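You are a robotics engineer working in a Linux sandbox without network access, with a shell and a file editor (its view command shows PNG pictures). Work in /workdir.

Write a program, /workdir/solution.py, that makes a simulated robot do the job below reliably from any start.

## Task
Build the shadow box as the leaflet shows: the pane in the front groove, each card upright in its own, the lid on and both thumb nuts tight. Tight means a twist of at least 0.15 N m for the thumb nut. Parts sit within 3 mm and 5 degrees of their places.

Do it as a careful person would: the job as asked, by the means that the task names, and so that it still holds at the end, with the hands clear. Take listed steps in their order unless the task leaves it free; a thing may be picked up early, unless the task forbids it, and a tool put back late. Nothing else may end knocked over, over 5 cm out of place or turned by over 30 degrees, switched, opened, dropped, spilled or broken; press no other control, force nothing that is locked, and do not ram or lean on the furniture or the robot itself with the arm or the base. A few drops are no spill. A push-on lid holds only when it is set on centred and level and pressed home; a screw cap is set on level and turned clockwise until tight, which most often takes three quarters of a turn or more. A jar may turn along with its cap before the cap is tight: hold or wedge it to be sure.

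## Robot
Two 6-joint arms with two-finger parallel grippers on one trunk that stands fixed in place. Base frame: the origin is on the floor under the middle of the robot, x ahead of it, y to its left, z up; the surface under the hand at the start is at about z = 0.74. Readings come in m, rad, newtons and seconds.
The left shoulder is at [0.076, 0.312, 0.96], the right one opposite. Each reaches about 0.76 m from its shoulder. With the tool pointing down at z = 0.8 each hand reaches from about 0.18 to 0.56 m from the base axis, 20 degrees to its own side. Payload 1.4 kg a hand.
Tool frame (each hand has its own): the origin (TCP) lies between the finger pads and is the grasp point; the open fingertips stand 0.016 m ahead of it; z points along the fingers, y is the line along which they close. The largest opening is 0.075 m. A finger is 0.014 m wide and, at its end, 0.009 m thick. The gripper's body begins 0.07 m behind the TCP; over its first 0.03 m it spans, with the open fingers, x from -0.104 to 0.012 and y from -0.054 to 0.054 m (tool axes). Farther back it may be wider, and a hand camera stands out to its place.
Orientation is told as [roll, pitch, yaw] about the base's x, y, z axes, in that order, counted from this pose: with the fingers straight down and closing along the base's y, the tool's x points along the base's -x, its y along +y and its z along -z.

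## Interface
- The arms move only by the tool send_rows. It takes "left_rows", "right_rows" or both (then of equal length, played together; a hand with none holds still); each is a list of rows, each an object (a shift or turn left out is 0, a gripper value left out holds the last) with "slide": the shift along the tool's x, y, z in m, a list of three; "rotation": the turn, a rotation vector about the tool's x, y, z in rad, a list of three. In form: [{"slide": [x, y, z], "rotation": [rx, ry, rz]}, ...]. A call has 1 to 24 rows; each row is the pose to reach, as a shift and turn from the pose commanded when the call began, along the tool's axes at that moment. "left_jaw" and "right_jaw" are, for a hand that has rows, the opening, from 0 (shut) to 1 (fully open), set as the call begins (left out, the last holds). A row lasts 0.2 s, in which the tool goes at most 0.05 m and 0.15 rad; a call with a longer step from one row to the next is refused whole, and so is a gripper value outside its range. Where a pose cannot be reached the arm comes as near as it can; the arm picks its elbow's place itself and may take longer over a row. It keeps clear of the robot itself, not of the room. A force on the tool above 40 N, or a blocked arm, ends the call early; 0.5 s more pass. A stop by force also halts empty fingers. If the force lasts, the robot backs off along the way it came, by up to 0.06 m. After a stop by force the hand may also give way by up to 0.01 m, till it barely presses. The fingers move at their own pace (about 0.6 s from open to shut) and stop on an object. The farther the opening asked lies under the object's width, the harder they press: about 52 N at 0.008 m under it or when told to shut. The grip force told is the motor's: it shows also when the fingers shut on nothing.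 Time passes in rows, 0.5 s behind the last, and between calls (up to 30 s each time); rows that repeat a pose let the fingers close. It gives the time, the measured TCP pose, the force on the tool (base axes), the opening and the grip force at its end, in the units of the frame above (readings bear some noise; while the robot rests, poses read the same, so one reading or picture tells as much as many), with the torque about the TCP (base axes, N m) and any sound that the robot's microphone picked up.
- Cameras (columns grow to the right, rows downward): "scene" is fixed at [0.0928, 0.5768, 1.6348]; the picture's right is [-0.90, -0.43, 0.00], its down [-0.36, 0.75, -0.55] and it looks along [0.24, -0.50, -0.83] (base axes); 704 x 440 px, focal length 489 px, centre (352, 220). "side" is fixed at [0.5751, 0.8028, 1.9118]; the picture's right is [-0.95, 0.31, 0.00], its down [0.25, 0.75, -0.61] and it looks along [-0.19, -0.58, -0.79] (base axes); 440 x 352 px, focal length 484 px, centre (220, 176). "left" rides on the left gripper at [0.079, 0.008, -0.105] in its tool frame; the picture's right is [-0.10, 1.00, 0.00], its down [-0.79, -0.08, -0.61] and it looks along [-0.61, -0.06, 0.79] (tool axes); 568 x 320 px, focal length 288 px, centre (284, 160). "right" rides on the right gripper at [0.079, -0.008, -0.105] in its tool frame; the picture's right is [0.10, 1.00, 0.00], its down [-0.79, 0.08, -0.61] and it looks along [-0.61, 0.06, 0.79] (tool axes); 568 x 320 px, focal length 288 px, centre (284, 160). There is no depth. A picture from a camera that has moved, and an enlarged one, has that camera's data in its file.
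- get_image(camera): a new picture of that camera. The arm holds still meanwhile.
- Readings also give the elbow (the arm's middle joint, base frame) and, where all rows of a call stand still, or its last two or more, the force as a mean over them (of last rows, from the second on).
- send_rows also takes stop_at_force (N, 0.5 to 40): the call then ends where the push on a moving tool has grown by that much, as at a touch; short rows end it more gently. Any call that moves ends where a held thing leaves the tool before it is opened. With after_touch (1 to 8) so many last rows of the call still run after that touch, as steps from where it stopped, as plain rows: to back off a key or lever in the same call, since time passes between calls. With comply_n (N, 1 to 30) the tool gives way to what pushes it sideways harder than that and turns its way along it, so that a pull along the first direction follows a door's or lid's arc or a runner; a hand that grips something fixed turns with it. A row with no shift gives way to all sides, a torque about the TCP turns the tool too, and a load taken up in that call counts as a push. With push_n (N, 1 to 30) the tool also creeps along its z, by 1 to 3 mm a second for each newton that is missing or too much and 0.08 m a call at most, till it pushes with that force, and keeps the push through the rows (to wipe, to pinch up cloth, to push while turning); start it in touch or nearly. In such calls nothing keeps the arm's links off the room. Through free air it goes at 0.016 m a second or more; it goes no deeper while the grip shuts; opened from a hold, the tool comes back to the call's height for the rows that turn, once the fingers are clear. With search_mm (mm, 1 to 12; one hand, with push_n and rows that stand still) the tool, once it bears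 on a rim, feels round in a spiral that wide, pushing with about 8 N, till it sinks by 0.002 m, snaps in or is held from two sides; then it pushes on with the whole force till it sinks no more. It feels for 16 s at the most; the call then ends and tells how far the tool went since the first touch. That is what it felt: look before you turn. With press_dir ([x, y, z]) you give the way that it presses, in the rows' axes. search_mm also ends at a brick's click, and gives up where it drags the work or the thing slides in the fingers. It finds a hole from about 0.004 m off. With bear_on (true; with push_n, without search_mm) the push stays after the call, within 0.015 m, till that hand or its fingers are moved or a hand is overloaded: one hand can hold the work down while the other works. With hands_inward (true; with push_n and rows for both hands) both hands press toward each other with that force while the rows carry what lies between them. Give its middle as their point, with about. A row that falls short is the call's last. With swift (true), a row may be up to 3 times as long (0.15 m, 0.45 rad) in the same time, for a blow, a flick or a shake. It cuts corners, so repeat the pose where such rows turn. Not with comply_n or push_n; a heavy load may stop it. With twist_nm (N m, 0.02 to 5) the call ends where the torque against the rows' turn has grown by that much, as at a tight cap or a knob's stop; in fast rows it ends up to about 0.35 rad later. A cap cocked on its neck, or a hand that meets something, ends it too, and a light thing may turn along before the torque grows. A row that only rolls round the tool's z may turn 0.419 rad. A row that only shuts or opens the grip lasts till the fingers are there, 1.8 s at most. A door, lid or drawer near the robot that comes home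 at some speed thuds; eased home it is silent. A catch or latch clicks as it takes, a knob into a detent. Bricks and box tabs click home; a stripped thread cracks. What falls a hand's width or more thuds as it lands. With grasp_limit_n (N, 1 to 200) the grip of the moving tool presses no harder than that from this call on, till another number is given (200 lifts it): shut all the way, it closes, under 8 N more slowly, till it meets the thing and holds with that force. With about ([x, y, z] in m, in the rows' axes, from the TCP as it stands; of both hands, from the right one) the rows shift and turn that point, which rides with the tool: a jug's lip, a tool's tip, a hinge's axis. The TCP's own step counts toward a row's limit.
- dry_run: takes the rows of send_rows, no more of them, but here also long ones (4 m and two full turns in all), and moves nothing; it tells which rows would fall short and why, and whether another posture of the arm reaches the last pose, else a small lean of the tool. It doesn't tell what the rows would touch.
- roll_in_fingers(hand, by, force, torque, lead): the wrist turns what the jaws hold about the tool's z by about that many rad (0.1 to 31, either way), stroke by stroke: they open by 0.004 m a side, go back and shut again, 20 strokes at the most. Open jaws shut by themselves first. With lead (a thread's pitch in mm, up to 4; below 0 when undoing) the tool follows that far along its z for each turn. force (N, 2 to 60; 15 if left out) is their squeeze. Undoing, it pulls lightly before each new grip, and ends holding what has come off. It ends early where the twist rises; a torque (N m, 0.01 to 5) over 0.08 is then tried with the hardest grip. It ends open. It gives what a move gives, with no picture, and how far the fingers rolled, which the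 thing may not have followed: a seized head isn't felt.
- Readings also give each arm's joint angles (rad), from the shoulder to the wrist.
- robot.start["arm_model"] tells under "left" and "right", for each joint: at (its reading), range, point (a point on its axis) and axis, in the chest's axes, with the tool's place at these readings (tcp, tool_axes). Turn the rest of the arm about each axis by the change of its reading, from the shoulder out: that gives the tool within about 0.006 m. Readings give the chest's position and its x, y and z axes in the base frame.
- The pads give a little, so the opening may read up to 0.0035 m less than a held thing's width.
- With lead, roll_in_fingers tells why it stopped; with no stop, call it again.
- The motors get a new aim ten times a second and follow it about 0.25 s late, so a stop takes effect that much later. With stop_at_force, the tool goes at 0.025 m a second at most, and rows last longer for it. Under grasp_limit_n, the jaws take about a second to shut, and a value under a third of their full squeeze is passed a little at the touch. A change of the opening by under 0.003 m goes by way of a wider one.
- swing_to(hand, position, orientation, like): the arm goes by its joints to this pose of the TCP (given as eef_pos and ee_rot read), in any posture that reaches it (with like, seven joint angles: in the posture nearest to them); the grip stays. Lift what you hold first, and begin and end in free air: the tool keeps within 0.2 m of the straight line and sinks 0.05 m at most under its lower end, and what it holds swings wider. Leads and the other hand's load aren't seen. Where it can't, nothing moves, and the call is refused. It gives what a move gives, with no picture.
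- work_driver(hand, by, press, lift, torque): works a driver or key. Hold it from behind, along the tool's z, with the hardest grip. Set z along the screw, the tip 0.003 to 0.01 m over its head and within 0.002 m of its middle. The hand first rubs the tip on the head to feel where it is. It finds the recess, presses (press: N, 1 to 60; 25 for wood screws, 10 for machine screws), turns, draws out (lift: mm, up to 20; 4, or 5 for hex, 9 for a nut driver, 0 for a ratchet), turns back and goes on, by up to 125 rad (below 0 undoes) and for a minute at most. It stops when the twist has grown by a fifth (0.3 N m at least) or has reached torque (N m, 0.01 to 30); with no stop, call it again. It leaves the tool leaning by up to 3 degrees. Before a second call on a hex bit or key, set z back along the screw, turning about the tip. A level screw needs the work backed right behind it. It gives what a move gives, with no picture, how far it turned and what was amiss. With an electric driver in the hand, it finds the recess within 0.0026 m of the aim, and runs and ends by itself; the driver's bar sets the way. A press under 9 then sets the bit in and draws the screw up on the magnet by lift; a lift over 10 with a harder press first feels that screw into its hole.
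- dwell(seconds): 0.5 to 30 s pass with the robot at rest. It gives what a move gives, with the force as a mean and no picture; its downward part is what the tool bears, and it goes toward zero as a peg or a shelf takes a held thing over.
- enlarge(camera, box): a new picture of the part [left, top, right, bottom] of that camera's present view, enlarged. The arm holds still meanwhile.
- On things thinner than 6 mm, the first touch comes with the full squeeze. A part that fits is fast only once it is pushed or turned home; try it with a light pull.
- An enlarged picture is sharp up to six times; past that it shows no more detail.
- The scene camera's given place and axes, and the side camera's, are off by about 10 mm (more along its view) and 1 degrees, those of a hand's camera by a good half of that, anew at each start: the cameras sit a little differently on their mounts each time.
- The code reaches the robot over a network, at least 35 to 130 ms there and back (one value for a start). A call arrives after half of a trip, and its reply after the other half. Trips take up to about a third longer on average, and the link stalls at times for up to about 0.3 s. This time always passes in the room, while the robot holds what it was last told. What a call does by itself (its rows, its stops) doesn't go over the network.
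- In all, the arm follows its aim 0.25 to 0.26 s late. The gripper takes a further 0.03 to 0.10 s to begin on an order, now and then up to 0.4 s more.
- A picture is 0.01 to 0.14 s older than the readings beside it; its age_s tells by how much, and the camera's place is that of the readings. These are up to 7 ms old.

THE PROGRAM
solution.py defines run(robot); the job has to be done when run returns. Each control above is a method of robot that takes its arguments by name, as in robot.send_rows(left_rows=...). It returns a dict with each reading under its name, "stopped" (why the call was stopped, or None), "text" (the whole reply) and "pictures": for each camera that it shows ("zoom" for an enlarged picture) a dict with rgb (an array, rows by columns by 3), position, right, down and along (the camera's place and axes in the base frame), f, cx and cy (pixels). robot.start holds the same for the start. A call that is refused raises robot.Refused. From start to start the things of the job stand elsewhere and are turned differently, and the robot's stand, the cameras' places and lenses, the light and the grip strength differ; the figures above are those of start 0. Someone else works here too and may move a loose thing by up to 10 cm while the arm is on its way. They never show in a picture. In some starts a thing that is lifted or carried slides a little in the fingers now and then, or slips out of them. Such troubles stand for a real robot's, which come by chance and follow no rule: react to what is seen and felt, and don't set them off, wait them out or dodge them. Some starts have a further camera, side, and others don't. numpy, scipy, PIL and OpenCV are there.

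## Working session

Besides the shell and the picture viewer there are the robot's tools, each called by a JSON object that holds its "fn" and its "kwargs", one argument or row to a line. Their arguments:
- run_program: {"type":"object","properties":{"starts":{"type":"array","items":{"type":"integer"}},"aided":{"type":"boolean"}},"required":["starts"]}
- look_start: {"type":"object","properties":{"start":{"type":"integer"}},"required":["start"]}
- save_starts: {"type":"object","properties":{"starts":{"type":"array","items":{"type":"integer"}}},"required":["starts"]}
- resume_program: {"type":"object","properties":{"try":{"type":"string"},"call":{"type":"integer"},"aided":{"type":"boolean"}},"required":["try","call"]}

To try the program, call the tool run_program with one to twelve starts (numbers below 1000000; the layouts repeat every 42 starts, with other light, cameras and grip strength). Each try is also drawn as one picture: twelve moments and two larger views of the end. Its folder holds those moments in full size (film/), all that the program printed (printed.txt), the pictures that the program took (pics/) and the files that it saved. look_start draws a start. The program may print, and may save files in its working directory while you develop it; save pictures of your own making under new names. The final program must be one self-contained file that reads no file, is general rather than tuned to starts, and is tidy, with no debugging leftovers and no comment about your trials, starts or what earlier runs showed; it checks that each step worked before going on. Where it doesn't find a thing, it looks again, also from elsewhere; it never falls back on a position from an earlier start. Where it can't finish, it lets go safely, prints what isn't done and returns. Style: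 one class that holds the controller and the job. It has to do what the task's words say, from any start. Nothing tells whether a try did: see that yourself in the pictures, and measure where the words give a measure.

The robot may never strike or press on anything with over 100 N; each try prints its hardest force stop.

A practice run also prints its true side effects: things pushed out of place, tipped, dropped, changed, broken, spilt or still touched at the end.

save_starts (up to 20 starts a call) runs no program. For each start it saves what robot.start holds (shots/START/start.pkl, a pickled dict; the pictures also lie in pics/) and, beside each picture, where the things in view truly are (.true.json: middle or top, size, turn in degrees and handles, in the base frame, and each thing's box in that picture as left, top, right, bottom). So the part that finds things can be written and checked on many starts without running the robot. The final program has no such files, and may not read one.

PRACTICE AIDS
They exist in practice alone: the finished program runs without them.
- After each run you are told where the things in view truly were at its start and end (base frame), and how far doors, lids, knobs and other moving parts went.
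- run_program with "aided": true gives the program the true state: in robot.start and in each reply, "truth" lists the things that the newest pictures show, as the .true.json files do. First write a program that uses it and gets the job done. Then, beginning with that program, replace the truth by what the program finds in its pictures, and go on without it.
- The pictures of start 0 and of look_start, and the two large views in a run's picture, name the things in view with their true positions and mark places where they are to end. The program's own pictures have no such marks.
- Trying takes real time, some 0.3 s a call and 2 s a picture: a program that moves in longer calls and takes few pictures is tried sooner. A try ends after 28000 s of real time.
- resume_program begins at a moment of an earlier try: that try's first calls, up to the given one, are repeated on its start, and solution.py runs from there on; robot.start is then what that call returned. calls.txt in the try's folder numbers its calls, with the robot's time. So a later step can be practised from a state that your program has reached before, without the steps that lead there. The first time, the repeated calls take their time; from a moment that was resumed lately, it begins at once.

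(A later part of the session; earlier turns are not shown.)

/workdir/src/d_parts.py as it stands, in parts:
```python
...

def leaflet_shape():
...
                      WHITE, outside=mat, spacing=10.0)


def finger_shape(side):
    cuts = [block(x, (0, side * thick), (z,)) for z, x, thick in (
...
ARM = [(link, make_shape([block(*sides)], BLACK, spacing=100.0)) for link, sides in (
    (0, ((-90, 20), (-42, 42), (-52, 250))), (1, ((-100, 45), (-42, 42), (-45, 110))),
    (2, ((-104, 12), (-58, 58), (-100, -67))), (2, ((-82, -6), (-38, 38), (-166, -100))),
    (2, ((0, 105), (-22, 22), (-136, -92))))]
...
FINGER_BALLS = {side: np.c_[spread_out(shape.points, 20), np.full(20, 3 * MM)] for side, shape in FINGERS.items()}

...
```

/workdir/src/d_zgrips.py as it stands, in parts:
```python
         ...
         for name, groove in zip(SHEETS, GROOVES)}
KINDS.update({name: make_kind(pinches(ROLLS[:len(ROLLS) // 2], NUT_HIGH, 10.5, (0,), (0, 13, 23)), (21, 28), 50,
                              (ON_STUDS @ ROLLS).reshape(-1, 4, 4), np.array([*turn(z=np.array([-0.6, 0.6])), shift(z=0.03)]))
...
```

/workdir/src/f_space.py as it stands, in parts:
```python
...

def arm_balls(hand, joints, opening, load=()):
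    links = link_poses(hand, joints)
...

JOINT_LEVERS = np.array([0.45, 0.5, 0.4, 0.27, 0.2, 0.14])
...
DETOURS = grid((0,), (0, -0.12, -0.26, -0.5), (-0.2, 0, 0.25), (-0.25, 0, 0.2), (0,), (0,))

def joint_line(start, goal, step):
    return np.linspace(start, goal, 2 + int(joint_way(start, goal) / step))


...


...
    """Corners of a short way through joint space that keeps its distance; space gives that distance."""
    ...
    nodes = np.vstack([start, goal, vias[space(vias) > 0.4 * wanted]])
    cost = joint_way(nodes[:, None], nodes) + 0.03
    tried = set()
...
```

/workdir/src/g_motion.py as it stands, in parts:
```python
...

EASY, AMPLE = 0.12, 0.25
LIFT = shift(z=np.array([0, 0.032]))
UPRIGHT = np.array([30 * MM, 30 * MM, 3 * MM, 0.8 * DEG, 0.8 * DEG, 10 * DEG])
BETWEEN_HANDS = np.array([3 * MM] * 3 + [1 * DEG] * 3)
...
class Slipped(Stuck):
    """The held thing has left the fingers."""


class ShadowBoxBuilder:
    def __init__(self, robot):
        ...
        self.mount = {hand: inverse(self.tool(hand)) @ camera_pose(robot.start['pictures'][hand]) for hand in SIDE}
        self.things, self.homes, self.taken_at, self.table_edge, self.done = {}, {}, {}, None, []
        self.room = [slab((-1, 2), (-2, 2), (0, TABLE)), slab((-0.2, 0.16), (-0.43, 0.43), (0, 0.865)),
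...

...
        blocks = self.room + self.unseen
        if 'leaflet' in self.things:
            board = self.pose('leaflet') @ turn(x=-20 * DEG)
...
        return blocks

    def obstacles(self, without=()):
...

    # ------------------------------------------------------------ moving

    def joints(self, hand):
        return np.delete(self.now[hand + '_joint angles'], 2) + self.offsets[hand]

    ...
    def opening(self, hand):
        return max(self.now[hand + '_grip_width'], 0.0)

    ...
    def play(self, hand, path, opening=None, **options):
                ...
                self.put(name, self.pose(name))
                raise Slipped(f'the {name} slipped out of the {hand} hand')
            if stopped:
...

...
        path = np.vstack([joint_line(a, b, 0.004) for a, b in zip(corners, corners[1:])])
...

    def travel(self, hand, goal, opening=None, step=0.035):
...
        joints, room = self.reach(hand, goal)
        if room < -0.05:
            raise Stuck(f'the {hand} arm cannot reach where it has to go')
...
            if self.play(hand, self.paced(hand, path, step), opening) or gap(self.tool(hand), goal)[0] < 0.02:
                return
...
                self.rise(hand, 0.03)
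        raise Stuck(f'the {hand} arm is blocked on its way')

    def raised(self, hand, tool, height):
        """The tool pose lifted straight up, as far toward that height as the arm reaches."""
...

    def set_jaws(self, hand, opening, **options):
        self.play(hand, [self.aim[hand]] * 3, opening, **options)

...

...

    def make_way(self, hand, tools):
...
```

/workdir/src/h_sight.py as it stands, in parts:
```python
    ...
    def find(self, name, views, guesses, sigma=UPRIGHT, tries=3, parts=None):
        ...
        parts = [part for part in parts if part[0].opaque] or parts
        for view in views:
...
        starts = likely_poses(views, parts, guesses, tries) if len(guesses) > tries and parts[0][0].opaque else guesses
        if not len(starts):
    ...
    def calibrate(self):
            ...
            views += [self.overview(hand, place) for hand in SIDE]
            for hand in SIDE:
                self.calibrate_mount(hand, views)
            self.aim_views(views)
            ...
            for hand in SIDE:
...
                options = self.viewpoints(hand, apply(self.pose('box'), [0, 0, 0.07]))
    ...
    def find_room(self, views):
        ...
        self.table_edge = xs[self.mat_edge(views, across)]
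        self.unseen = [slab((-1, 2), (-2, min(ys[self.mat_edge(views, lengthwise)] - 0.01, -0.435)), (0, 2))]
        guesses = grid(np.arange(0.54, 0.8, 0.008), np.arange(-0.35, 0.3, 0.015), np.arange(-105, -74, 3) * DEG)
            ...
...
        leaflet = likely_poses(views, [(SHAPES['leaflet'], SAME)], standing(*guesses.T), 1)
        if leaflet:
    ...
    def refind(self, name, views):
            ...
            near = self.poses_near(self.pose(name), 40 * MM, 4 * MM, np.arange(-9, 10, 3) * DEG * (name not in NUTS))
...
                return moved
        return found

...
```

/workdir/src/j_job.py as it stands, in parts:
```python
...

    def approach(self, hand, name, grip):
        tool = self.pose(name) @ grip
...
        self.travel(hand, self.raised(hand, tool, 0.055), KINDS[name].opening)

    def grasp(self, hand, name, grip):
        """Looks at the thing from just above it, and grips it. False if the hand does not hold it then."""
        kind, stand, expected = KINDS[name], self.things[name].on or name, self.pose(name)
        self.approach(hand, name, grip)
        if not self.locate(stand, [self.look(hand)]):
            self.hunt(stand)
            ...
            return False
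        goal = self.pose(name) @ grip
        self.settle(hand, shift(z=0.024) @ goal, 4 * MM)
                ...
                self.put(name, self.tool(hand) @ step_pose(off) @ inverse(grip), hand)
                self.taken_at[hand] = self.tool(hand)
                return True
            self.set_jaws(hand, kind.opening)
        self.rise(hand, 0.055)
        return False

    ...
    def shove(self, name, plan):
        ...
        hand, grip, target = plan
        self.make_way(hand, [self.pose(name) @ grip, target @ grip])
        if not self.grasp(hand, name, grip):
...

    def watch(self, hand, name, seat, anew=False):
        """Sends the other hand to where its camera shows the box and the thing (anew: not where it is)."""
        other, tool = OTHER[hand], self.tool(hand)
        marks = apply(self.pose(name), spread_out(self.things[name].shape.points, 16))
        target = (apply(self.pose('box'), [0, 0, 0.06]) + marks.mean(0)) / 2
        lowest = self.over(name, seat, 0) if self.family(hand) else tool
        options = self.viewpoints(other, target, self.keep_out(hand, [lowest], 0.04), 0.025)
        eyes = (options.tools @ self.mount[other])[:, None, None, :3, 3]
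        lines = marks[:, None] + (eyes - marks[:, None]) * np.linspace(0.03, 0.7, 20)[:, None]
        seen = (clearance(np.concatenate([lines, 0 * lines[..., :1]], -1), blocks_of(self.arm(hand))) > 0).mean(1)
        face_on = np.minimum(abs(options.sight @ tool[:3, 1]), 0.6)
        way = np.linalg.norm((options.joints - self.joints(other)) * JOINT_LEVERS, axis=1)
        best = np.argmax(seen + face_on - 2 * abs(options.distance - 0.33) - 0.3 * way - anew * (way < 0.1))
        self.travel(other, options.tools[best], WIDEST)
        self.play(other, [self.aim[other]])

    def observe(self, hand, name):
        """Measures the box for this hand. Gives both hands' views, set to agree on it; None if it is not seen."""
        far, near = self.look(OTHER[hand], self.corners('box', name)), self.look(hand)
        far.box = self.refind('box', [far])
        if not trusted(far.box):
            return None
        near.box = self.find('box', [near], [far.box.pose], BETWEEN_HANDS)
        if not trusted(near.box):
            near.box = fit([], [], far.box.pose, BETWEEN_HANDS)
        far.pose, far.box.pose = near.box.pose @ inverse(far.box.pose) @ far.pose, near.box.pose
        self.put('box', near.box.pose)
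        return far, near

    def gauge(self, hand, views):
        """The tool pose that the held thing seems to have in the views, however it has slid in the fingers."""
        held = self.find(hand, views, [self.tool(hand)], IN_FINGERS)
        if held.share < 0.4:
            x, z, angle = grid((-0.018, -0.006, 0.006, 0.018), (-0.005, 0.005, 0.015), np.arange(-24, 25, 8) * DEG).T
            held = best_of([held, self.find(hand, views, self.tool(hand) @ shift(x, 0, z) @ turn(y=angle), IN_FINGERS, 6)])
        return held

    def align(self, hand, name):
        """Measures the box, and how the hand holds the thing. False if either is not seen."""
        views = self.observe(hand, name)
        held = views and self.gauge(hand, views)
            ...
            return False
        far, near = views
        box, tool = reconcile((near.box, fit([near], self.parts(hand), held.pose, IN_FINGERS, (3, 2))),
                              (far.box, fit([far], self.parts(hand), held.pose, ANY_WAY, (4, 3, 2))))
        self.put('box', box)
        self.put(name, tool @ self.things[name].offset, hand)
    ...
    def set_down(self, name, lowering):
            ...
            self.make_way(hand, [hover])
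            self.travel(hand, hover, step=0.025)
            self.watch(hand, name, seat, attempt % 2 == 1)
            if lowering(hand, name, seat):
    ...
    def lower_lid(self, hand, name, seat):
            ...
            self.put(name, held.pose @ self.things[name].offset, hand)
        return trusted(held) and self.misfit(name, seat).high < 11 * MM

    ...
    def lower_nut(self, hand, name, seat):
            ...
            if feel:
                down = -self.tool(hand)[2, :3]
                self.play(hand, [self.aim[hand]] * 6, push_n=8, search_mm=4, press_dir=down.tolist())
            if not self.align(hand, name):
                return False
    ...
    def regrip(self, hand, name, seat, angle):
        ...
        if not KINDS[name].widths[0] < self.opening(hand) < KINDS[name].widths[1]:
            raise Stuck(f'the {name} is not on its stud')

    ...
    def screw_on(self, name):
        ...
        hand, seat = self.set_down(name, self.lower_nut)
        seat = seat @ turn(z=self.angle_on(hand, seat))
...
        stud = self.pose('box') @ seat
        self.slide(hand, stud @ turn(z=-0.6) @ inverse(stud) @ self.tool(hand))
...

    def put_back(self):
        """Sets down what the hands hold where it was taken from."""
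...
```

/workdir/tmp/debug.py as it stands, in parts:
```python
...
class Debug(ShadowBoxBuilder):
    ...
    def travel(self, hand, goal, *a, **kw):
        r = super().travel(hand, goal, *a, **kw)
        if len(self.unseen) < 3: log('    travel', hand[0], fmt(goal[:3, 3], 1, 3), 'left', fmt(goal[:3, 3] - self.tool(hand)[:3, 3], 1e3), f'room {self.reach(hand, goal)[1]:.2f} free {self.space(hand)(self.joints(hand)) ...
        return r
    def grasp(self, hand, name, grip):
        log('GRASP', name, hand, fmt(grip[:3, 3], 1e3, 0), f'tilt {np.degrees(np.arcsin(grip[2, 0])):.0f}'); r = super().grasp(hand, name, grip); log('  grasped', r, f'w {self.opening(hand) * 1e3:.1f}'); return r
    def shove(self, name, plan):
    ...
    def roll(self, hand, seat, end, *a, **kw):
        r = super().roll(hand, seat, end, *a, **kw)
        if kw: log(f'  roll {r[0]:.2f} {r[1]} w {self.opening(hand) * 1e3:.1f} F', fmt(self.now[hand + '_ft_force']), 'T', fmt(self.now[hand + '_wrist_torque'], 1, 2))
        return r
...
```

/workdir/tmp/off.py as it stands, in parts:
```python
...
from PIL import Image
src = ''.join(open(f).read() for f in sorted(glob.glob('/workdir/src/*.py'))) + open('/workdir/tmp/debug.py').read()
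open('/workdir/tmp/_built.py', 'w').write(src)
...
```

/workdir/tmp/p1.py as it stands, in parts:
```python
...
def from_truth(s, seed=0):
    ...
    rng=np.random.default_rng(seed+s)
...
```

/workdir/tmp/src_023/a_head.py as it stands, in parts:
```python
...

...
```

```bash
cd /workdir && ls tmp/src_023 && diff -r src tmp/src_023 && cat > tmp/e1.py <<'E'
exec(open('/workdir/tmp/ed.py').read())
# leaflet, trunk, forearm
between('src/d_parts.py', 'def leaflet_shape', 'def finger_shape', '''def leaflet_shape():
    """The foot of the leaflet, which stands out against the mat."""
    mat = np.vstack([grid(np.linspace(-195, 195, 14), (-8, -16), (0,)), grid((-222, 222), (0, 8, 16), (0,))])
    return make_shape([np.vstack([block((-210, 210), (0, 3), (0,)), block((-210, 210), (25.5, 28.5), (70,))])],
                      WHITE, outside=mat, spacing=10.0)


''')
sub('src/d_parts.py', "(0, ((-90, 20), (-42, 42), (-40, 250)))", "(0, ((-90, 20), (-42, 42), (-52, 250)))")
sub('src/d_parts.py', "FINGER_BALLS =", "TRUNK = make_shape([block((-200, 160), (-430, 430), (790, 865))], BLACK, spacing=1000.0)\nFINGER_BALLS =")
sub('src/d_zgrips.py', "10.5, (0,), (0, 16))", "10.5, (0,), (0, 13, 23))")
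sub('src/h_sight.py', "ys[self.mat_edge(views, lengthwise)] - 0.02, -0.44)", "ys[self.mat_edge(views, lengthwise)] - 0.01, -0.435)")
sub('src/h_sight.py', "view.blockers = view.arms + self.placed(self.family(name))", "view.blockers = view.arms + [(TRUNK, SAME)] + self.placed(self.family(name))")
sub('src/h_sight.py', """        leaflet = likely_poses(views,""", """        for view in views:
            view.blockers = view.arms + self.placed()
        leaflet = likely_poses(views,""")
sub('src/h_sight.py', """            found = best_of([found, self.find(name, views, near, tries=2)])
""", """            moved = self.find(name, views, near, tries=2)
            if moved.count > 1.3 * found.count + 5:
                return moved
""")

# routes
sub('src/f_space.py', "def find_route(start, goal, space, wanted=0.03):", "def find_route(start, goal, space, wanted):")
sub('src/f_space.py', """JOINT_LEVERS = np.array([0.45, 0.5, 0.4, 0.27, 0.2, 0.14])
""", """JOINT_LEVERS = np.array([0.45, 0.5, 0.4, 0.27, 0.2, 0.14])
PARKS = grid((-0.5, -0.25, 0, 0.25), (-0.45, -0.25), (0.9, 1.3, 1.6, 1.9), (1.0, 1.4), (np.pi / 2,), (0,))
""")
sub('src/f_space.py', """def find_route(""", """def joint_way(a, b):
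    return np.linalg.norm((a - b) * JOINT_LEVERS, axis=-1)


def find_route(""")
sub('src/f_space.py', "2 + int(np.linalg.norm((goal - start) * JOINT_LEVERS) / step)", "2 + int(joint_way(start, goal) / step)")
sub('src/f_space.py', "np.linalg.norm((nodes[:, None] - nodes) * JOINT_LEVERS, axis=-1) + 0.03", "joint_way(nodes[:, None], nodes) + 0.03")
between('src/g_motion.py', "    def obstacles(", "    # ------------------------------------------------------------ moving", '''    def fixtures(self):
        """Blocks round the table, the trunk, the wall and the leaflet."""
        blocks = self.room + self.unseen
        if 'leaflet' in self.things:
            board = self.pose('leaflet') @ turn(x=-20 * DEG)
            blocks.append((board, np.array([-0.26, -0.01, 0]), np.array([0.26, 0.2, 0.29])))
        return blocks

    def obstacles(self, without=()):
        """Blocks round the fixtures (the table comes first) and the things, but for those named."""
        return self.fixtures() + blocks_of(self.placed([*without, 'leaflet']))

''')
between('src/g_motion.py', "    def travel(", "    def raised(", '''    def route(self, hand, joints, opening=None, wanted=0.03):
        """A dense way through joint space to these angles, and whether it is free."""
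        space = self.space(hand, max(opening or 0, self.opening(hand)))
        corners = find_route(self.joints(hand), joints, space, wanted)
        path = np.vstack([joint_line(a, b, 0.004) for a, b in zip(corners, corners[1:])])
        room = space(path)
        return path, room.min() > min(room[0], room[-1], 0.012) - 0.003

    def travel(self, hand, goal, opening=None, step=0.035):
        """Takes the arm through free space to the tool pose. Where it is stopped, it backs off and gives a wider berth."""
        joints, room = self.reach(hand, goal)
        if room < -0.05:
            raise Stuck(f'the {hand} arm cannot reach where it has to go')
        for wanted in (0.03, 0.055, 0.08):
            path = self.route(hand, joints, opening, wanted)[0]
            if self.play(hand, self.paced(hand, path, step), opening) or gap(self.tool(hand), goal)[0] < 0.02:
                return
            back = path[joint_way(path, self.joints(hand)).argmin()::-1][:15]
            if len(back) < 4 or not self.play(hand, self.paced(hand, back, 0.015)):
                self.rise(hand, 0.03)
        raise Stuck(f'the {hand} arm is blocked on its way')

''')
s = open('/workdir/src/g_motion.py').read()
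s = s[:s.index("    def rest(")] + '''    def keep_out(self, hand, postures):
        """Blocks round the arm and its load at these joint angles."""
        parts = [part for joints in postures for part in arm_parts(hand, joints, 0.04)]
        parts += [(shape, tool @ offset) for tool in link_poses(hand, postures)[2] for shape, offset in self.parts(hand)]
        return padded([(pose, shape.low, shape.high) for shape, pose in parts])

    def park(self, hand, keep_out=()):
        """Draws the arm back to its own side, as clear of these blocks as can be."""
        postures = PARKS + self.offsets[hand]
        free = np.minimum(self.space(hand, WIDEST, also=keep_out)(postures), 0.05)
        room = np.minimum(self.reach(hand, link_poses(hand, postures)[2])[1], 0.1)
        best = np.argmax(free + 0.3 * room - 0.02 * joint_way(postures, self.joints(hand)))
        self.travel(hand, link_poses(hand, postures[best])[2], None if self.family(hand) else WIDEST)

    def make_way(self, hand, tools):
        """Parks the other arm if it is near the way that this one has to take through these tool poses."""
        other, stops = OTHER[hand], np.vstack([self.joints(hand), joints_for(hand, np.array(tools))[0]])
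        keep_out = self.keep_out(hand, np.vstack([joint_line(a, b, 0.07)[1:] for a, b in zip(stops, stops[1:])]))
        if clearance(arm_balls(other, self.joints(other), WIDEST), keep_out) < 0.025:
            self.park(other, keep_out)
'''
open('/workdir/src/g_motion.py', 'w').write(s)
sub('src/h_sight.py', "self.rest(OTHER[hand])", "self.park(OTHER[hand])")
between('src/j_job.py', "    def keep_out(", "    def grasp(", '''    def approach(self, hand, name, grip):
        tool = self.pose(name) @ grip
        self.make_way(hand, [self.raised(hand, tool, 0.13), tool])
        self.travel(hand, self.raised(hand, tool, 0.055), KINDS[name].opening)

''')
sub('src/j_job.py', "self.make_way(hand, [target @ grip])", "self.make_way(hand, [self.pose(name) @ grip, target @ grip])")
sub('src/j_job.py', """        self.rest(OTHER[hand])
        seat = seat @ turn(z=self.angle_on(hand, seat))
""", """        seat = seat @ turn(z=self.angle_on(hand, seat))
        self.park(OTHER[hand], self.keep_out(hand, joints_for(hand, self.round_stud(seat, np.linspace(-1.5, 1.5, 5)))[0]))
""")
sub('src/j_job.py', """        for hand in SIDE:
            self.rest(hand)""", """        for hand in SIDE:
            self.park(hand)""")
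sub('src/j_job.py', "self.misfit(name, seat).high < 7 * MM", "self.misfit(name, seat).high < 11 * MM")
E
python tmp/e1.py && cat > tmp/q5.py <<'E'
exec(open('/workdir/tmp/p1.py').read())
b=from_truth(12)
for hand in SIDE:
    T=link_poses(hand,PARKS)[2]; j,room=b.reach(hand,T); free=clearance(arm_balls(hand,PARKS,WIDEST), b.obstacles())
    if hand=='right':
        for p,t,r,f,jj in zip(PARKS,T,room,free,j): print(fmt(p[:4],1,2), fmt(t[:3,3],1,2), f'room {r:.2f} free {f*1e3:.0f}', abs(jj-p).max().round(3))
E
python tmp/q5.py
```

```text
a_head.py
b_arm.py
c_shapes.py
d_parts.py
d_zgrips.py
e_vision.py
f_space.py
g_motion.py
h_sight.py
i_plan.py
j_job.py
[-0.50 -0.45 0.90 1.00] [0.24 -0.40 1.43] room 0.33 free 0 0.0
[-0.50 -0.45 0.90 1.40] [0.21 -0.38 1.34] room -0.16 free 14 0.0
[-0.50 -0.45 1.30 1.00] [0.30 -0.43 1.30] room 0.56 free -30 0.0
[-0.50 -0.45 1.30 1.40] [0.24 -0.40 1.22] room 0.08 free -18 0.0
[-0.50 -0.45 1.60 1.00] [0.31 -0.43 1.18] room 0.56 free -47 0.0
[-0.50 -0.45 1.60 1.40] [0.24 -0.40 1.13] room 0.08 free -32 0.0
[-0.50 -0.45 1.90 1.00] [0.29 -0.42 1.07] room 0.56 free -54 0.0
[-0.50 -0.45 1.90 1.40] [0.21 -0.38 1.04] room -0.08 free -31 0.0
[-0.50 -0.25 0.90 1.00] [0.32 -0.44 1.38] room 0.33 free -42 0.0
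[-0.50 -0.25 0.90 1.40] [0.28 -0.42 1.30] room 0.16 free -25 0.0
[-0.50 -0.25 1.30 1.00] [0.35 -0.46 1.24] room 0.56 free -65 0.0
[-0.50 -0.25 1.30 1.40] [0.29 -0.42 1.18] room 0.16 free -53 0.0
[-0.50 -0.25 1.60 1.00] [0.34 -0.45 1.13] room 0.56 free -77 0.0
[-0.50 -0.25 1.60 1.40] [0.26 -0.41 1.09] room 0.16 free -56 0.0
[-0.50 -0.25 1.90 1.00] [0.30 -0.43 1.02] room 0.56 free -74 0.0
[-0.50 -0.25 1.90 1.40] [0.22 -0.39 1.01] room 0.16 free -46 0.0
[-0.25 -0.45 0.90 1.00] [0.26 -0.35 1.43] room 0.33 free 44 0.0
[-0.25 -0.45 0.90 1.40] [0.23 -0.34 1.34] room -0.16 free 45 0.0
[-0.25 -0.45 1.30 1.00] [0.32 -0.37 1.30] room 0.56 free 22 0.0
[-0.25 -0.45 1.30 1.40] [0.26 -0.35 1.22] room 0.08 free 27 0.0
[-0.25 -0.45 1.60 1.00] [0.33 -0.37 1.18] room 0.56 free 12 0.0
[-0.25 -0.45 1.60 1.40] [0.26 -0.35 1.13] room 0.08 free 20 0.0
[-0.25 -0.45 1.90 1.00] [0.31 -0.36 1.07] room 0.56 free 8 0.0
[-0.25 -0.45 1.90 1.40] [0.22 -0.34 1.04] room -0.08 free 20 0.0
[-0.25 -0.25 0.90 1.00] [0.34 -0.37 1.38] room 0.33 free 21 0.0
[-0.25 -0.25 0.90 1.40] [0.30 -0.36 1.30] room 0.16 free 23 0.0
[-0.25 -0.25 1.30 1.00] [0.38 -0.38 1.24] room 0.56 free 3 0.0
[-0.25 -0.25 1.30 1.40] [0.31 -0.36 1.18] room 0.16 free 9 0.0
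[-0.25 -0.25 1.60 1.00] [0.37 -0.38 1.13] room 0.56 free -4 0.0
[-0.25 -0.25 1.60 1.40] [0.28 -0.36 1.09] room 0.16 free 7 0.0
[-0.25 -0.25 1.90 1.00] [0.33 -0.37 1.02] room 0.56 free -2 0.0
[-0.25 -0.25 1.90 1.40] [0.24 -0.34 1.01] room 0.16 free 13 0.0
[0.00 -0.45 0.90 1.00] [0.26 -0.30 1.43] room 0.33 free 78 0.0
[0.00 -0.45 0.90 1.40] [0.24 -0.30 1.34] room -0.16 free 78 0.0
[0.00 -0.45 1.30 1.00] [0.33 -0.30 1.30] room 0.56 free 78 0.0
[0.00 -0.45 1.30 1.40] [0.27 -0.30 1.22] room 0.08 free 78 0.0
[0.00 -0.45 1.60 1.00] [0.34 -0.30 1.18] room 0.56 free 78 0.0
[0.00 -0.45 1.60 1.40] [0.26 -0.30 1.13] room 0.08 free 78 0.0
[0.00 -0.45 1.90 1.00] [0.32 -0.30 1.07] room 0.56 free 78 0.0
[0.00 -0.45 1.90 1.40] [0.23 -0.30 1.04] room -0.08 free 78 0.0
[0.00 -0.25 0.90 1.00] [0.35 -0.30 1.38] room 0.33 free 78 0.0
[0.00 -0.25 0.90 1.40] [0.31 -0.30 1.30] room 0.16 free 78 0.0
[0.00 -0.25 1.30 1.00] [0.39 -0.30 1.24] room 0.56 free 78 0.0
[0.00 -0.25 1.30 1.40] [0.32 -0.30 1.18] room 0.16 free 78 0.0
[0.00 -0.25 1.60 1.00] [0.38 -0.30 1.13] room 0.56 free 78 0.0
[0.00 -0.25 1.60 1.40] [0.29 -0.30 1.09] room 0.16 free 78 0.0
[0.00 -0.25 1.90 1.00] [0.34 -0.30 1.02] room 0.56 free 78 0.0
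[0.00 -0.25 1.90 1.40] [0.24 -0.30 1.01] room 0.16 free 78 0.0
[0.25 -0.45 0.90 1.00] [0.26 -0.25 1.43] room 0.33 free 63 0.0
[0.25 -0.45 0.90 1.40] [0.23 -0.26 1.34] room -0.16 free 63 0.0
[0.25 -0.45 1.30 1.00] [0.32 -0.23 1.30] room 0.56 free 65 0.0
[0.25 -0.45 1.30 1.40] [0.26 -0.25 1.22] room 0.08 free 65 0.0
[0.25 -0.45 1.60 1.00] [0.33 -0.23 1.18] room 0.56 free 67 0.0
[0.25 -0.45 1.60 1.40] [0.26 -0.25 1.13] room 0.08 free 67 0.0
[0.25 -0.45 1.90 1.00] [0.31 -0.24 1.07] room 0.56 free 71 0.0
[0.25 -0.45 1.90 1.40] [0.22 -0.26 1.04] room -0.08 free 71 0.0
[0.25 -0.25 0.90 1.00] [0.34 -0.23 1.38] room 0.33 free 76 0.0
[0.25 -0.25 0.90 1.40] [0.30 -0.24 1.30] room 0.16 free 76 0.0
[0.25 -0.25 1.30 1.00] [0.38 -0.22 1.24] room 0.56 free 79 0.0
[0.25 -0.25 1.30 1.40] [0.31 -0.24 1.18] room 0.16 free 79 0.0
[0.25 -0.25 1.60 1.00] [0.37 -0.22 1.13] room 0.56 free 82 0.0
[0.25 -0.25 1.60 1.40] [0.28 -0.24 1.09] room 0.16 free 82 0.0
[0.25 -0.25 1.90 1.00] [0.33 -0.23 1.02] room 0.56 free 85 0.0
[0.25 -0.25 1.90 1.40] [0.24 -0.26 1.01] room 0.16 free 85 0.0
```

```bash
cd /workdir && cat > tmp/e2.py <<'E'
exec(open('/workdir/tmp/ed.py').read())
between('src/g_motion.py', "    def travel(", "    def raised(", '''    def travel(self, hand, goal, opening=None, step=0.035):
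        """Takes the arm through free space to the tool pose. Where it is stopped, it backs off and gives a wider berth."""
        joints, room = self.reach(hand, goal)
        for wanted in (0.03, 0.055, 0.08) if room > -0.05 else ():
            path = self.route(hand, joints, opening, wanted)[0]
            if self.play(hand, self.paced(hand, path, step), opening) or gap(self.tool(hand), goal)[0] < 0.02:
                return True
            back = path[joint_way(path, self.joints(hand)).argmin()::-1][:15]
            if len(back) < 4 or not self.play(hand, self.paced(hand, back, 0.015)):
                self.rise(hand, 0.03)
        return False

''')
sub('src/g_motion.py', '''    """The held thing has left the fingers."""
''', '''    """A thing has left the fingers."""

    def __init__(self, hand, name):
        super().__init__(f'the {name} slipped out of the {hand} hand')
        self.hand, self.name = hand, name
''')
sub('src/g_motion.py', "raise Slipped(f'the {name} slipped out of the {hand} hand')", "raise Slipped(hand, name)")
sub('src/g_motion.py', "self.things, self.homes, self.taken_at, self.table_edge, self.done = {}, {}, {}, None, []",
    "self.things, self.homes, self.taken_from, self.done = {}, {}, {}, []\n        self.table_edge = self.watched = None")
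sub('src/g_motion.py', '''    def set_jaws(''', '''    def feel_down(self, hand):
        """Bears down on a rim and feels round till what is held sinks in."""
        self.play(hand, [self.aim[hand]] * 6, push_n=8, search_mm=4, press_dir=(-self.tool(hand)[2, :3]).tolist())

    def set_jaws(''')
between('src/i_plan.py', "    def pick_merits(", "    def merits(", '''    def pick_merits(self, hand, name):
        """How well each grip suits for taking the thing when its turn has come, the box aside."""
        kind, pose = KINDS[name], self.pose(name)
        tools, trunk = pose @ kind.grips, self.room[1:2]
        balls = arm_balls(hand, joints_for(hand, tools)[0], kind.opening)
        free = clearance(balls, self.obstacles([*self.family('box'), *STEPS[:STEPS.index(name) + 1]])[2:])
        merits = np.min([self.ease(hand, pose, LIFT, kind.grips), 20 * free, 0.03 + 6 * clearance(balls, trunk)], axis=0)
        eyes = (shift(z=HOVER) @ tools @ self.mount[hand])[:, :3, 3]
        return merits + 0.05 * in_sight(eyes, pose[None, :3, 3], trunk)

''')
sub('src/f_space.py', "def arm_balls(", '''def in_sight(eyes, marks, blocks):
    """For each eye, the share of the marks that the blocks do not hide from it."""
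    lines = marks[:, None] + (eyes[:, None, None] - marks[:, None]) * np.linspace(0.03, 0.8, 20)[:, None]
    return (clearance(np.concatenate([lines, 0 * lines[..., :1]], -1), blocks) > 0).mean(1)


def arm_balls(''')
sub('src/g_motion.py', "EASY, AMPLE = 0.12, 0.25\n", "EASY, AMPLE = 0.12, 0.25\nHOVER = 0.055\n")
sub('src/j_job.py', "        self.travel(hand, self.raised(hand, tool, 0.055), KINDS[name].opening)", "        return self.travel(hand, self.raised(hand, tool, HOVER), KINDS[name].opening)")
between('src/j_job.py', "        self.approach(hand, name, grip)\n        if not self.locate", "        goal = self.pose(name) @ grip", '''        if not self.approach(hand, name, grip):
            return False
        if not self.locate(stand, [self.look(hand)]):
            self.hunt(stand)
            if not (close(expected, self.pose(name)) and self.approach(hand, name, grip)):
                return False
        if not close(expected, self.pose(name)):
            return False
''')
sub('src/j_job.py', "self.taken_at[hand] = self.tool(hand)", "self.taken_from[hand] = self.pose(name)")
sub('src/j_job.py', "        self.rise(hand, 0.055)\n", "        self.rise(hand, HOVER)\n")
between('src/j_job.py', "    def watch(", "    def gauge(", '''    def watch(self, hand, name, seat, anew=False):
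        """Sends the other hand to where its camera shows the box and the thing (anew: not where it is)."""
        other, tool, self.watched = OTHER[hand], self.tool(hand), None
        marks = [apply(self.pose(part), spread_out(self.things[part].shape.points, 16)) for part in (name, 'box')]
        lowest = joints_for(hand, self.over(name, seat, 0) if self.family(hand) else tool)[0]
        options = self.viewpoints(other, np.mean(marks, axis=(0, 1)), self.keep_out(hand, lowest[None]), 0.025)
        eyes = (options.tools @ self.mount[other])[:, :3, 3]
        seen = (in_sight(eyes, marks[0], blocks_of(self.arm(hand)))
                + in_sight(eyes, marks[1], blocks_of(arm_parts(hand, lowest, 0.02)) + self.room[1:2]))
        face_on = np.minimum(abs(options.sight @ tool[:3, 1]), 0.6)
        way = joint_way(options.joints, self.joints(other))
        merits = 1.5 * seen + face_on - 2 * abs(options.distance - 0.33) - 0.3 * way - anew * (way < 0.1)
        while np.isfinite(merits.max()):
            best = merits.argmax()
            if self.route(other, options.joints[best], WIDEST)[1] and self.travel(other, options.tools[best], WIDEST):
                break
            merits[joint_way(options.joints, options.joints[best]) < 0.12] = -np.inf
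        self.play(other, [self.aim[other]])

    def watched_box(self, view):
        """The box as the watching hand sees it, or as it saw it before more of it got hidden; None if it does not."""
        found, before = self.refind('box', [view]), self.watched
        if before and before.count > 1.4 * found.count and found.share > 0.2 and gap(before.pose, found.pose)[0] < 8 * MM:
            return before
        return found if trusted(found) else None

    def observe(self, hand, name):
        """Measures the box for this hand. Gives the views that show it, this hand's first, set to agree on it."""
        far, near = self.look(OTHER[hand], self.corners('box', name)), self.look(hand)
        before, self.watched = self.watched, self.watched_box(far)
        guess, sigma = self.watched.pose if self.watched else self.pose('box'), BETWEEN_HANDS
        if before and self.watched:
            guess, sigma = self.pose('box') @ inverse(before.pose) @ guess, BETWEEN_HANDS / 3
        near.box = self.find('box', [near], [guess], sigma)
        if not trusted(near.box):
            if not self.watched:
                return []
            near.box = fit([], [], guess, sigma)
        self.put('box', near.box.pose)
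        if not self.watched:
            return [near]
        far.pose = near.box.pose @ inverse(self.watched.pose) @ far.pose
        far.box = SimpleNamespace(pose=near.box.pose, firm=self.watched.firm)
        return [near, far]

''')
between('src/j_job.py', "        far, near = views\n", "        self.put('box', box)", '''        box, tool = self.pose('box'), held.pose
        if len(views) == 2:
            near, far = views
            box, tool = reconcile((near.box, fit([near], self.parts(hand), tool, IN_FINGERS, (3, 2))),
                                  (far.box, fit([far], self.parts(hand), tool, ANY_WAY, (4, 3, 2))))
''')
sub('src/j_job.py', """            self.travel(hand, hover, step=0.025)
""", """            if not self.travel(hand, hover, step=0.025):
                continue
""")
sub('src/j_job.py', """                down = -self.tool(hand)[2, :3]
                self.play(hand, [self.aim[hand]] * 6, push_n=8, search_mm=4, press_dir=down.tolist())
""", """                self.feel_down(hand)
""")
sub('src/j_job.py', "raise Stuck(f'the {name} is not on its stud')", "raise Slipped(hand, name)")
s = open('/workdir/src/j_job.py').read()
s = s[:s.index("    def put_back(")] + '''    def recover(self, hand, name):
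        """Finds a thing that has slipped out of the hand: a sheet back in its slot, anything else on the table."""
        self.release(hand, name, level(self.pose(name)))
        if name not in SHEETS:
            return self.hunt(name)
        holder = next(holder for holder, sheets in HOLDERS.items() if name in sheets)
        self.put(name, self.pose(holder) @ IN_SLOTS[HOLDERS[holder].index(name)], holder)
        view = self.look_from(hand, self.viewpoints(hand, self.pose(name)[:3, 3], facing=self.pose(name)))
        if not (self.locate(holder, [view]) and trusted(self.find(name, [view], [self.pose(name)], ON_SEAT))):
            raise Stuck(f'the {name} has fallen')

    def carry_out(self, name):
        """Does one step of the leaflet, anew if something slips out of a hand."""
        step = self.insert if name in SHEETS else self.screw_on if name in NUTS else self.put_lid_on
        for _ in range(4):
            try:
                return step(name)
            except Slipped as slip:
                self.recover(slip.hand, slip.name)
        raise Stuck(f'the {name} keeps slipping')

    def put_back(self, hand):
        """Sets down what the hand holds where it was taken from."""
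        name = self.family(hand)[0]
        place = self.taken_from[hand] @ inverse(self.things[name].offset)
        hover = self.raised(hand, place, 0.035)
        self.rise(hand, 0.1)
        self.make_way(hand, [hover])
        if self.travel(hand, hover):
            self.settle(hand, hover)
            if not self.slide(hand, place, 0.005, stop_at_force=8):
                self.feel_down(hand)
        else:
            self.slide(hand, shift(z=place[2, 3] - self.tool(hand)[2, 3]) @ self.tool(hand), 0.005, stop_at_force=8)
        self.release(hand, name, self.pose(name))

    def build(self):
        troubles = (Stuck, self.robot.Refused)
        try:
            self.survey()
            for name in STEPS[len(self.done):]:
                self.carry_out(name)
                self.done.append(name)
        except troubles as trouble:
            print(f'Stopped: {trouble}. Not done: {", ".join(STEPS[len(self.done):])}.')
        for hand in SIDE:
            with suppress(*troubles):
                if self.family(hand):
                    self.put_back(hand)
                self.park(hand)
'''
open('/workdir/src/j_job.py', 'w').write(s)
sub('src/j_job.py', """        view = self.look_from(hand, self.viewpoints(hand, self.pose(name)[:3, 3], facing=self.pose(name)))
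""", """        options = self.viewpoints(hand, apply(self.pose(name), [0, 0, 0.06]))
        view = self.look_from(hand, options.tools[np.argmin(options.distance + abs(options.sight[:, 2] + 0.85))])
""")
sub('src/a_head.py', "import itertools\n", "import itertools\nfrom contextlib import suppress\n")
sub('tmp/debug.py', "if len(self.unseen) < 3: log('    travel', hand[0],", "if len(self.unseen) < 3: log('    travel' if r else 'TRAVEL FAILED', hand[0],")
E
python tmp/e2.py && cat > tmp/ksim.py <<'E'
"""kinematic walk through the whole job on truth layouts"""
exec(open('/workdir/tmp/p1.py').read())
class K(ShadowBoxBuilder):
    def note(self, *a): self.notes.append(' '.join(map(str, a)))
    def play(self, hand, path, opening=None, **o):
        if opening is not None: self.now[hand + '_grip_width'] = max(opening, self.width)
        path = np.asarray(path); dense = np.vstack([joint_line(a, b, 0.01) for a, b in zip([self.aim[hand], *path], path)]) + self.offsets[hand]
        balls = arm_balls(hand, dense, self.opening(hand))
        arm = clearance(balls, blocks_of(self.arm(OTHER[hand]))).min(); fix = clearance(balls, self.fixtures()[2:]).min(); tr = clearance(balls, self.room[1:2]).min()
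        who = sys._getframe(1).f_code.co_name + '<' + sys._getframe(2).f_code.co_name
        if arm < 0.024: self.note('ARM', self.step, hand, who, f'{arm * 1e3:.0f}')
        if fix < 0.02: self.note('FIX', self.step, hand, who, f'{fix * 1e3:.0f}')
        if tr < 0.008: self.note('TRUNK', self.step, hand, who, f'{tr * 1e3:.0f}')
        if who.startswith('travel'):
            th = clearance(arm_balls(hand, dense, self.opening(hand), self.parts(hand)), blocks_of(self.placed(self.family(hand)))).min()
            if th < 0.006: self.note('THING', self.step, hand, who, f'{th * 1e3:.0f}')
        lim = np.minimum(path - JOINT_LOW, JOINT_HIGH - path).min()
        if lim < -0.01: self.note('LIMIT', self.step, hand, who, f'{lim:.2f}')
        self.rows += len(path); self.aim[hand] = path[-1]; self.now[hand + '_joint angles'] = np.insert(path[-1], 2, 0); return True
    def travel(self, hand, goal, *a, **kw):
        r = super().travel(hand, goal, *a, **kw)
        if not r: self.note('NOTRAVEL', self.step, hand)
        return r
    def grasp(self, hand, name, grip):
        self.width = KINDS[name].widths.mean(); r = super().grasp(hand, name, grip); self.hands += hand[0] if name in STEPS else '*'
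        if name in NUTS: self.hands += f'{np.degrees(np.arcsin(grip[2, 0])):.0f}'
        return r
    def look(self, *a): return None
    def locate(self, *a): return True
    def align(self, *a): return True
    def seated(self, *a): return True
    def gauge(self, hand, v): return SimpleNamespace(pose=self.tool(hand), share=1, count=100)
    def survey(self): pass
    def watch(self, hand, name, seat, anew=False):
        super().watch(hand, name, seat, anew); o = OTHER[hand]
        marks = [apply(self.pose(part), spread_out(self.things[part].shape.points, 16)) for part in (name, 'box')]
        cam = self.tool(o) @ self.mount[o]; eye = cam[None, :3, 3]; d = np.mean(marks, (0, 1)) - eye[0]
        s = [in_sight(eye, m, blocks_of(self.arm(hand)))[0] for m in marks]; off = np.degrees(np.arccos(d @ cam[:3, 2] / np.linalg.norm(d))); face = abs(d @ self.tool(hand)[:3, 1]) / np.linalg.norm(d)
        if s[0] < (0.2 if name in NUTS else 0.6) or s[1] < 0.6 or off > 20 or (face < 0.25 and name in SHEETS): self.note('VIEW', name, fmt(s, 1, 2), f'off {off:.0f} face {face:.2f}')
    def roll(self, hand, seat, end, **o):
        r = super().roll(hand, seat, end, **o); self.strokes += 1
        if o and r[0] < 1.5: self.note('SHORT', self.step, f'{r[0]:.2f}')
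        return r[0], True
    def tighten(self, *a): return True
    def carry_out(self, name): self.step = name; super().carry_out(name)
def ksim(s, seed):
    b = from_truth(s, seed * 100); b.__class__ = K; b.now = dict(b.now); b.notes, b.rows, b.hands, b.step, b.width, b.strokes = [], 0, '', '', 0, 0
    rng = np.random.default_rng(seed * 100 + s)
    if seed:
        for n in ('box', *HOLDERS, 'lid', *NUTS): b.put(n, b.pose(n) @ standing(*rng.normal(size=2) * 0.004, rng.normal() * 0.03, 0))
    b.unseen = [slab((-1, 2), (-2, min(-.435, b.pose('pane holder')[1, 3] - .16, min(b.pose(n)[1, 3] for n in NUTS) - 0.1)), (0, 2))]
    t = time.process_time(); b.build()
    print(s, seed, b.hands, f'rows {b.rows} cpu {time.process_time() - t:.0f}', '; '.join(dict.fromkeys(b.notes)), flush=True)
    return b
if sys.argv[0].endswith('ksim.py'):
    for s in map(int, sys.argv[2:]): ksim(s, int(sys.argv[1]))
E
export OMP_NUM_THREADS=1 OPENBLAS_NUM_THREADS=1; (timeout 560 python tmp/ksim.py 0 2 4 14 10 12 13 15 0 1 3 > tmp/k1.txt 2>&1 &) ; timeout 560 python tmp/ksim.py 0 5 6 7 8 9 11 16 17 18 19 > tmp/k2.txt 2>&1; sleep 5; cut -c1-700 tmp/k1.txt tmp/k2.txt
```

```text
2 0 **lrlrrrlrrr-0r-0 rows 1313 cpu 29 FIX second nut right travel<travel 12; FIX second nut right slide<settle 12; FIX second nut right slide<grasp 12; FIX second nut right set_jaws<grasp 12; FIX second nut right slide<rise 12
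4 0 **lrlrlrlrlr-0l-0 rows 1318 cpu 26 
Stopped: the right camera finds no place to look from. Not done: backing, sky, mountain, hill, village, fir, snow, pane, lid, first nut, second nut.
14 0 *l rows 161 cpu 18 
10 0 *lrlrlrlrrr-0r-0 rows 1302 cpu 24 
12 0 *lrlrlrlrlr23r-0 rows 1262 cpu 25 TRUNK first nut right travel<travel 7; TRUNK first nut right slide<settle 7; TRUNK first nut right slide<grasp 7
Stopped: the left camera finds no place to look from. Not done: second nut.
13 0 *lrlrlrlrlr-0r23 rows 1211 cpu 23 
15 0 *lrlrlrlrlr-0r-0 rows 1230 cpu 23 FIX sky right travel<travel 12; FIX sky right slide<settle 12; FIX sky right slide<grasp 12; FIX sky right set_jaws<grasp 12; FIX sky right slide<rise 12; FIX second nut right travel<travel 17; FIX second nut right slide<settle 17; FIX second nut right slide<grasp 17; FIX second nut right set_jaws<grasp 17; FIX second nut right slide<rise 17
0 0 *lrlrlrlrll23r-0 rows 1306 cpu 26 TRUNK lid left slide<grasp 2; TRUNK lid left set_jaws<grasp 2; TRUNK lid left slide<rise 2; LIMIT first nut left slide<screw_on -0.13; LIMIT first nut left set_jaws<regrip -0.13; LIMIT first nut left roll<roll -0.03; SHORT second nut 1.45
1 0 *lrlrlrlrlr-0r-0 rows 1415 cpu 33 
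3 0 **lrlrlrlrrr23r-0 rows 1331 cpu 26 VIEW first nut [0.00 0.81] off 14 face 0.23
5 0 ***rrrrrrrrlr-0r-0 rows 1310 cpu 29 FIX backing right travel<travel 19; FIX backing right slide<settle 19; FIX backing right slide<grasp 19; FIX backing right set_jaws<grasp 19; FIX backing right slide<shove 19; FIX backing right set_jaws<release 19; FIX backing right slide<rise 19
6 0 *lrlrlrlrlr-0r-0 rows 1379 cpu 30 FIX sky right travel<travel 20
7 0 **lrlrlrlrlr-0r-0 rows 1353 cpu 63 
8 0 *lrlrrrlrrr13r-0 rows 1305 cpu 24 VIEW backing [0.81 1.00] off 14 face 0.00; VIEW mountain [0.88 1.00] off 14 face 0.00
9 0 *lrlrlrlrlr13r-0 rows 1427 cpu 39 
11 0 **lrlrlrllll23r-0 rows 1403 cpu 46 LIMIT first nut left slide<screw_on -0.01; LIMIT first nut left set_jaws<regrip -0.01
16 0 lrlrlrlrrr23r23 rows 1284 cpu 22 FIX sky right travel<travel 12; FIX sky right slide<settle 12; FIX sky right slide<grasp 12; FIX sky right set_jaws<grasp 12; FIX sky right slide<rise 12
Stopped: the right camera finds no place to look from. Not done: snow, pane, lid, first nut, second nut.
17 0 *rrlrlrl rows 772 cpu 29 FIX sky right travel<travel 11; FIX sky right slide<settle 11; FIX sky right slide<grasp 11; FIX sky right set_jaws<grasp 11; FIX sky right slide<rise 11; FIX village right travel<travel 19
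18 0 *lrlrrrrrlr13r13 rows 1286 cpu 31 
19 0 **lrlrlrlrlr23r-0 rows 1364 cpu 45 FIX sky right travel<travel 18; FIX snow right travel<travel 19
```

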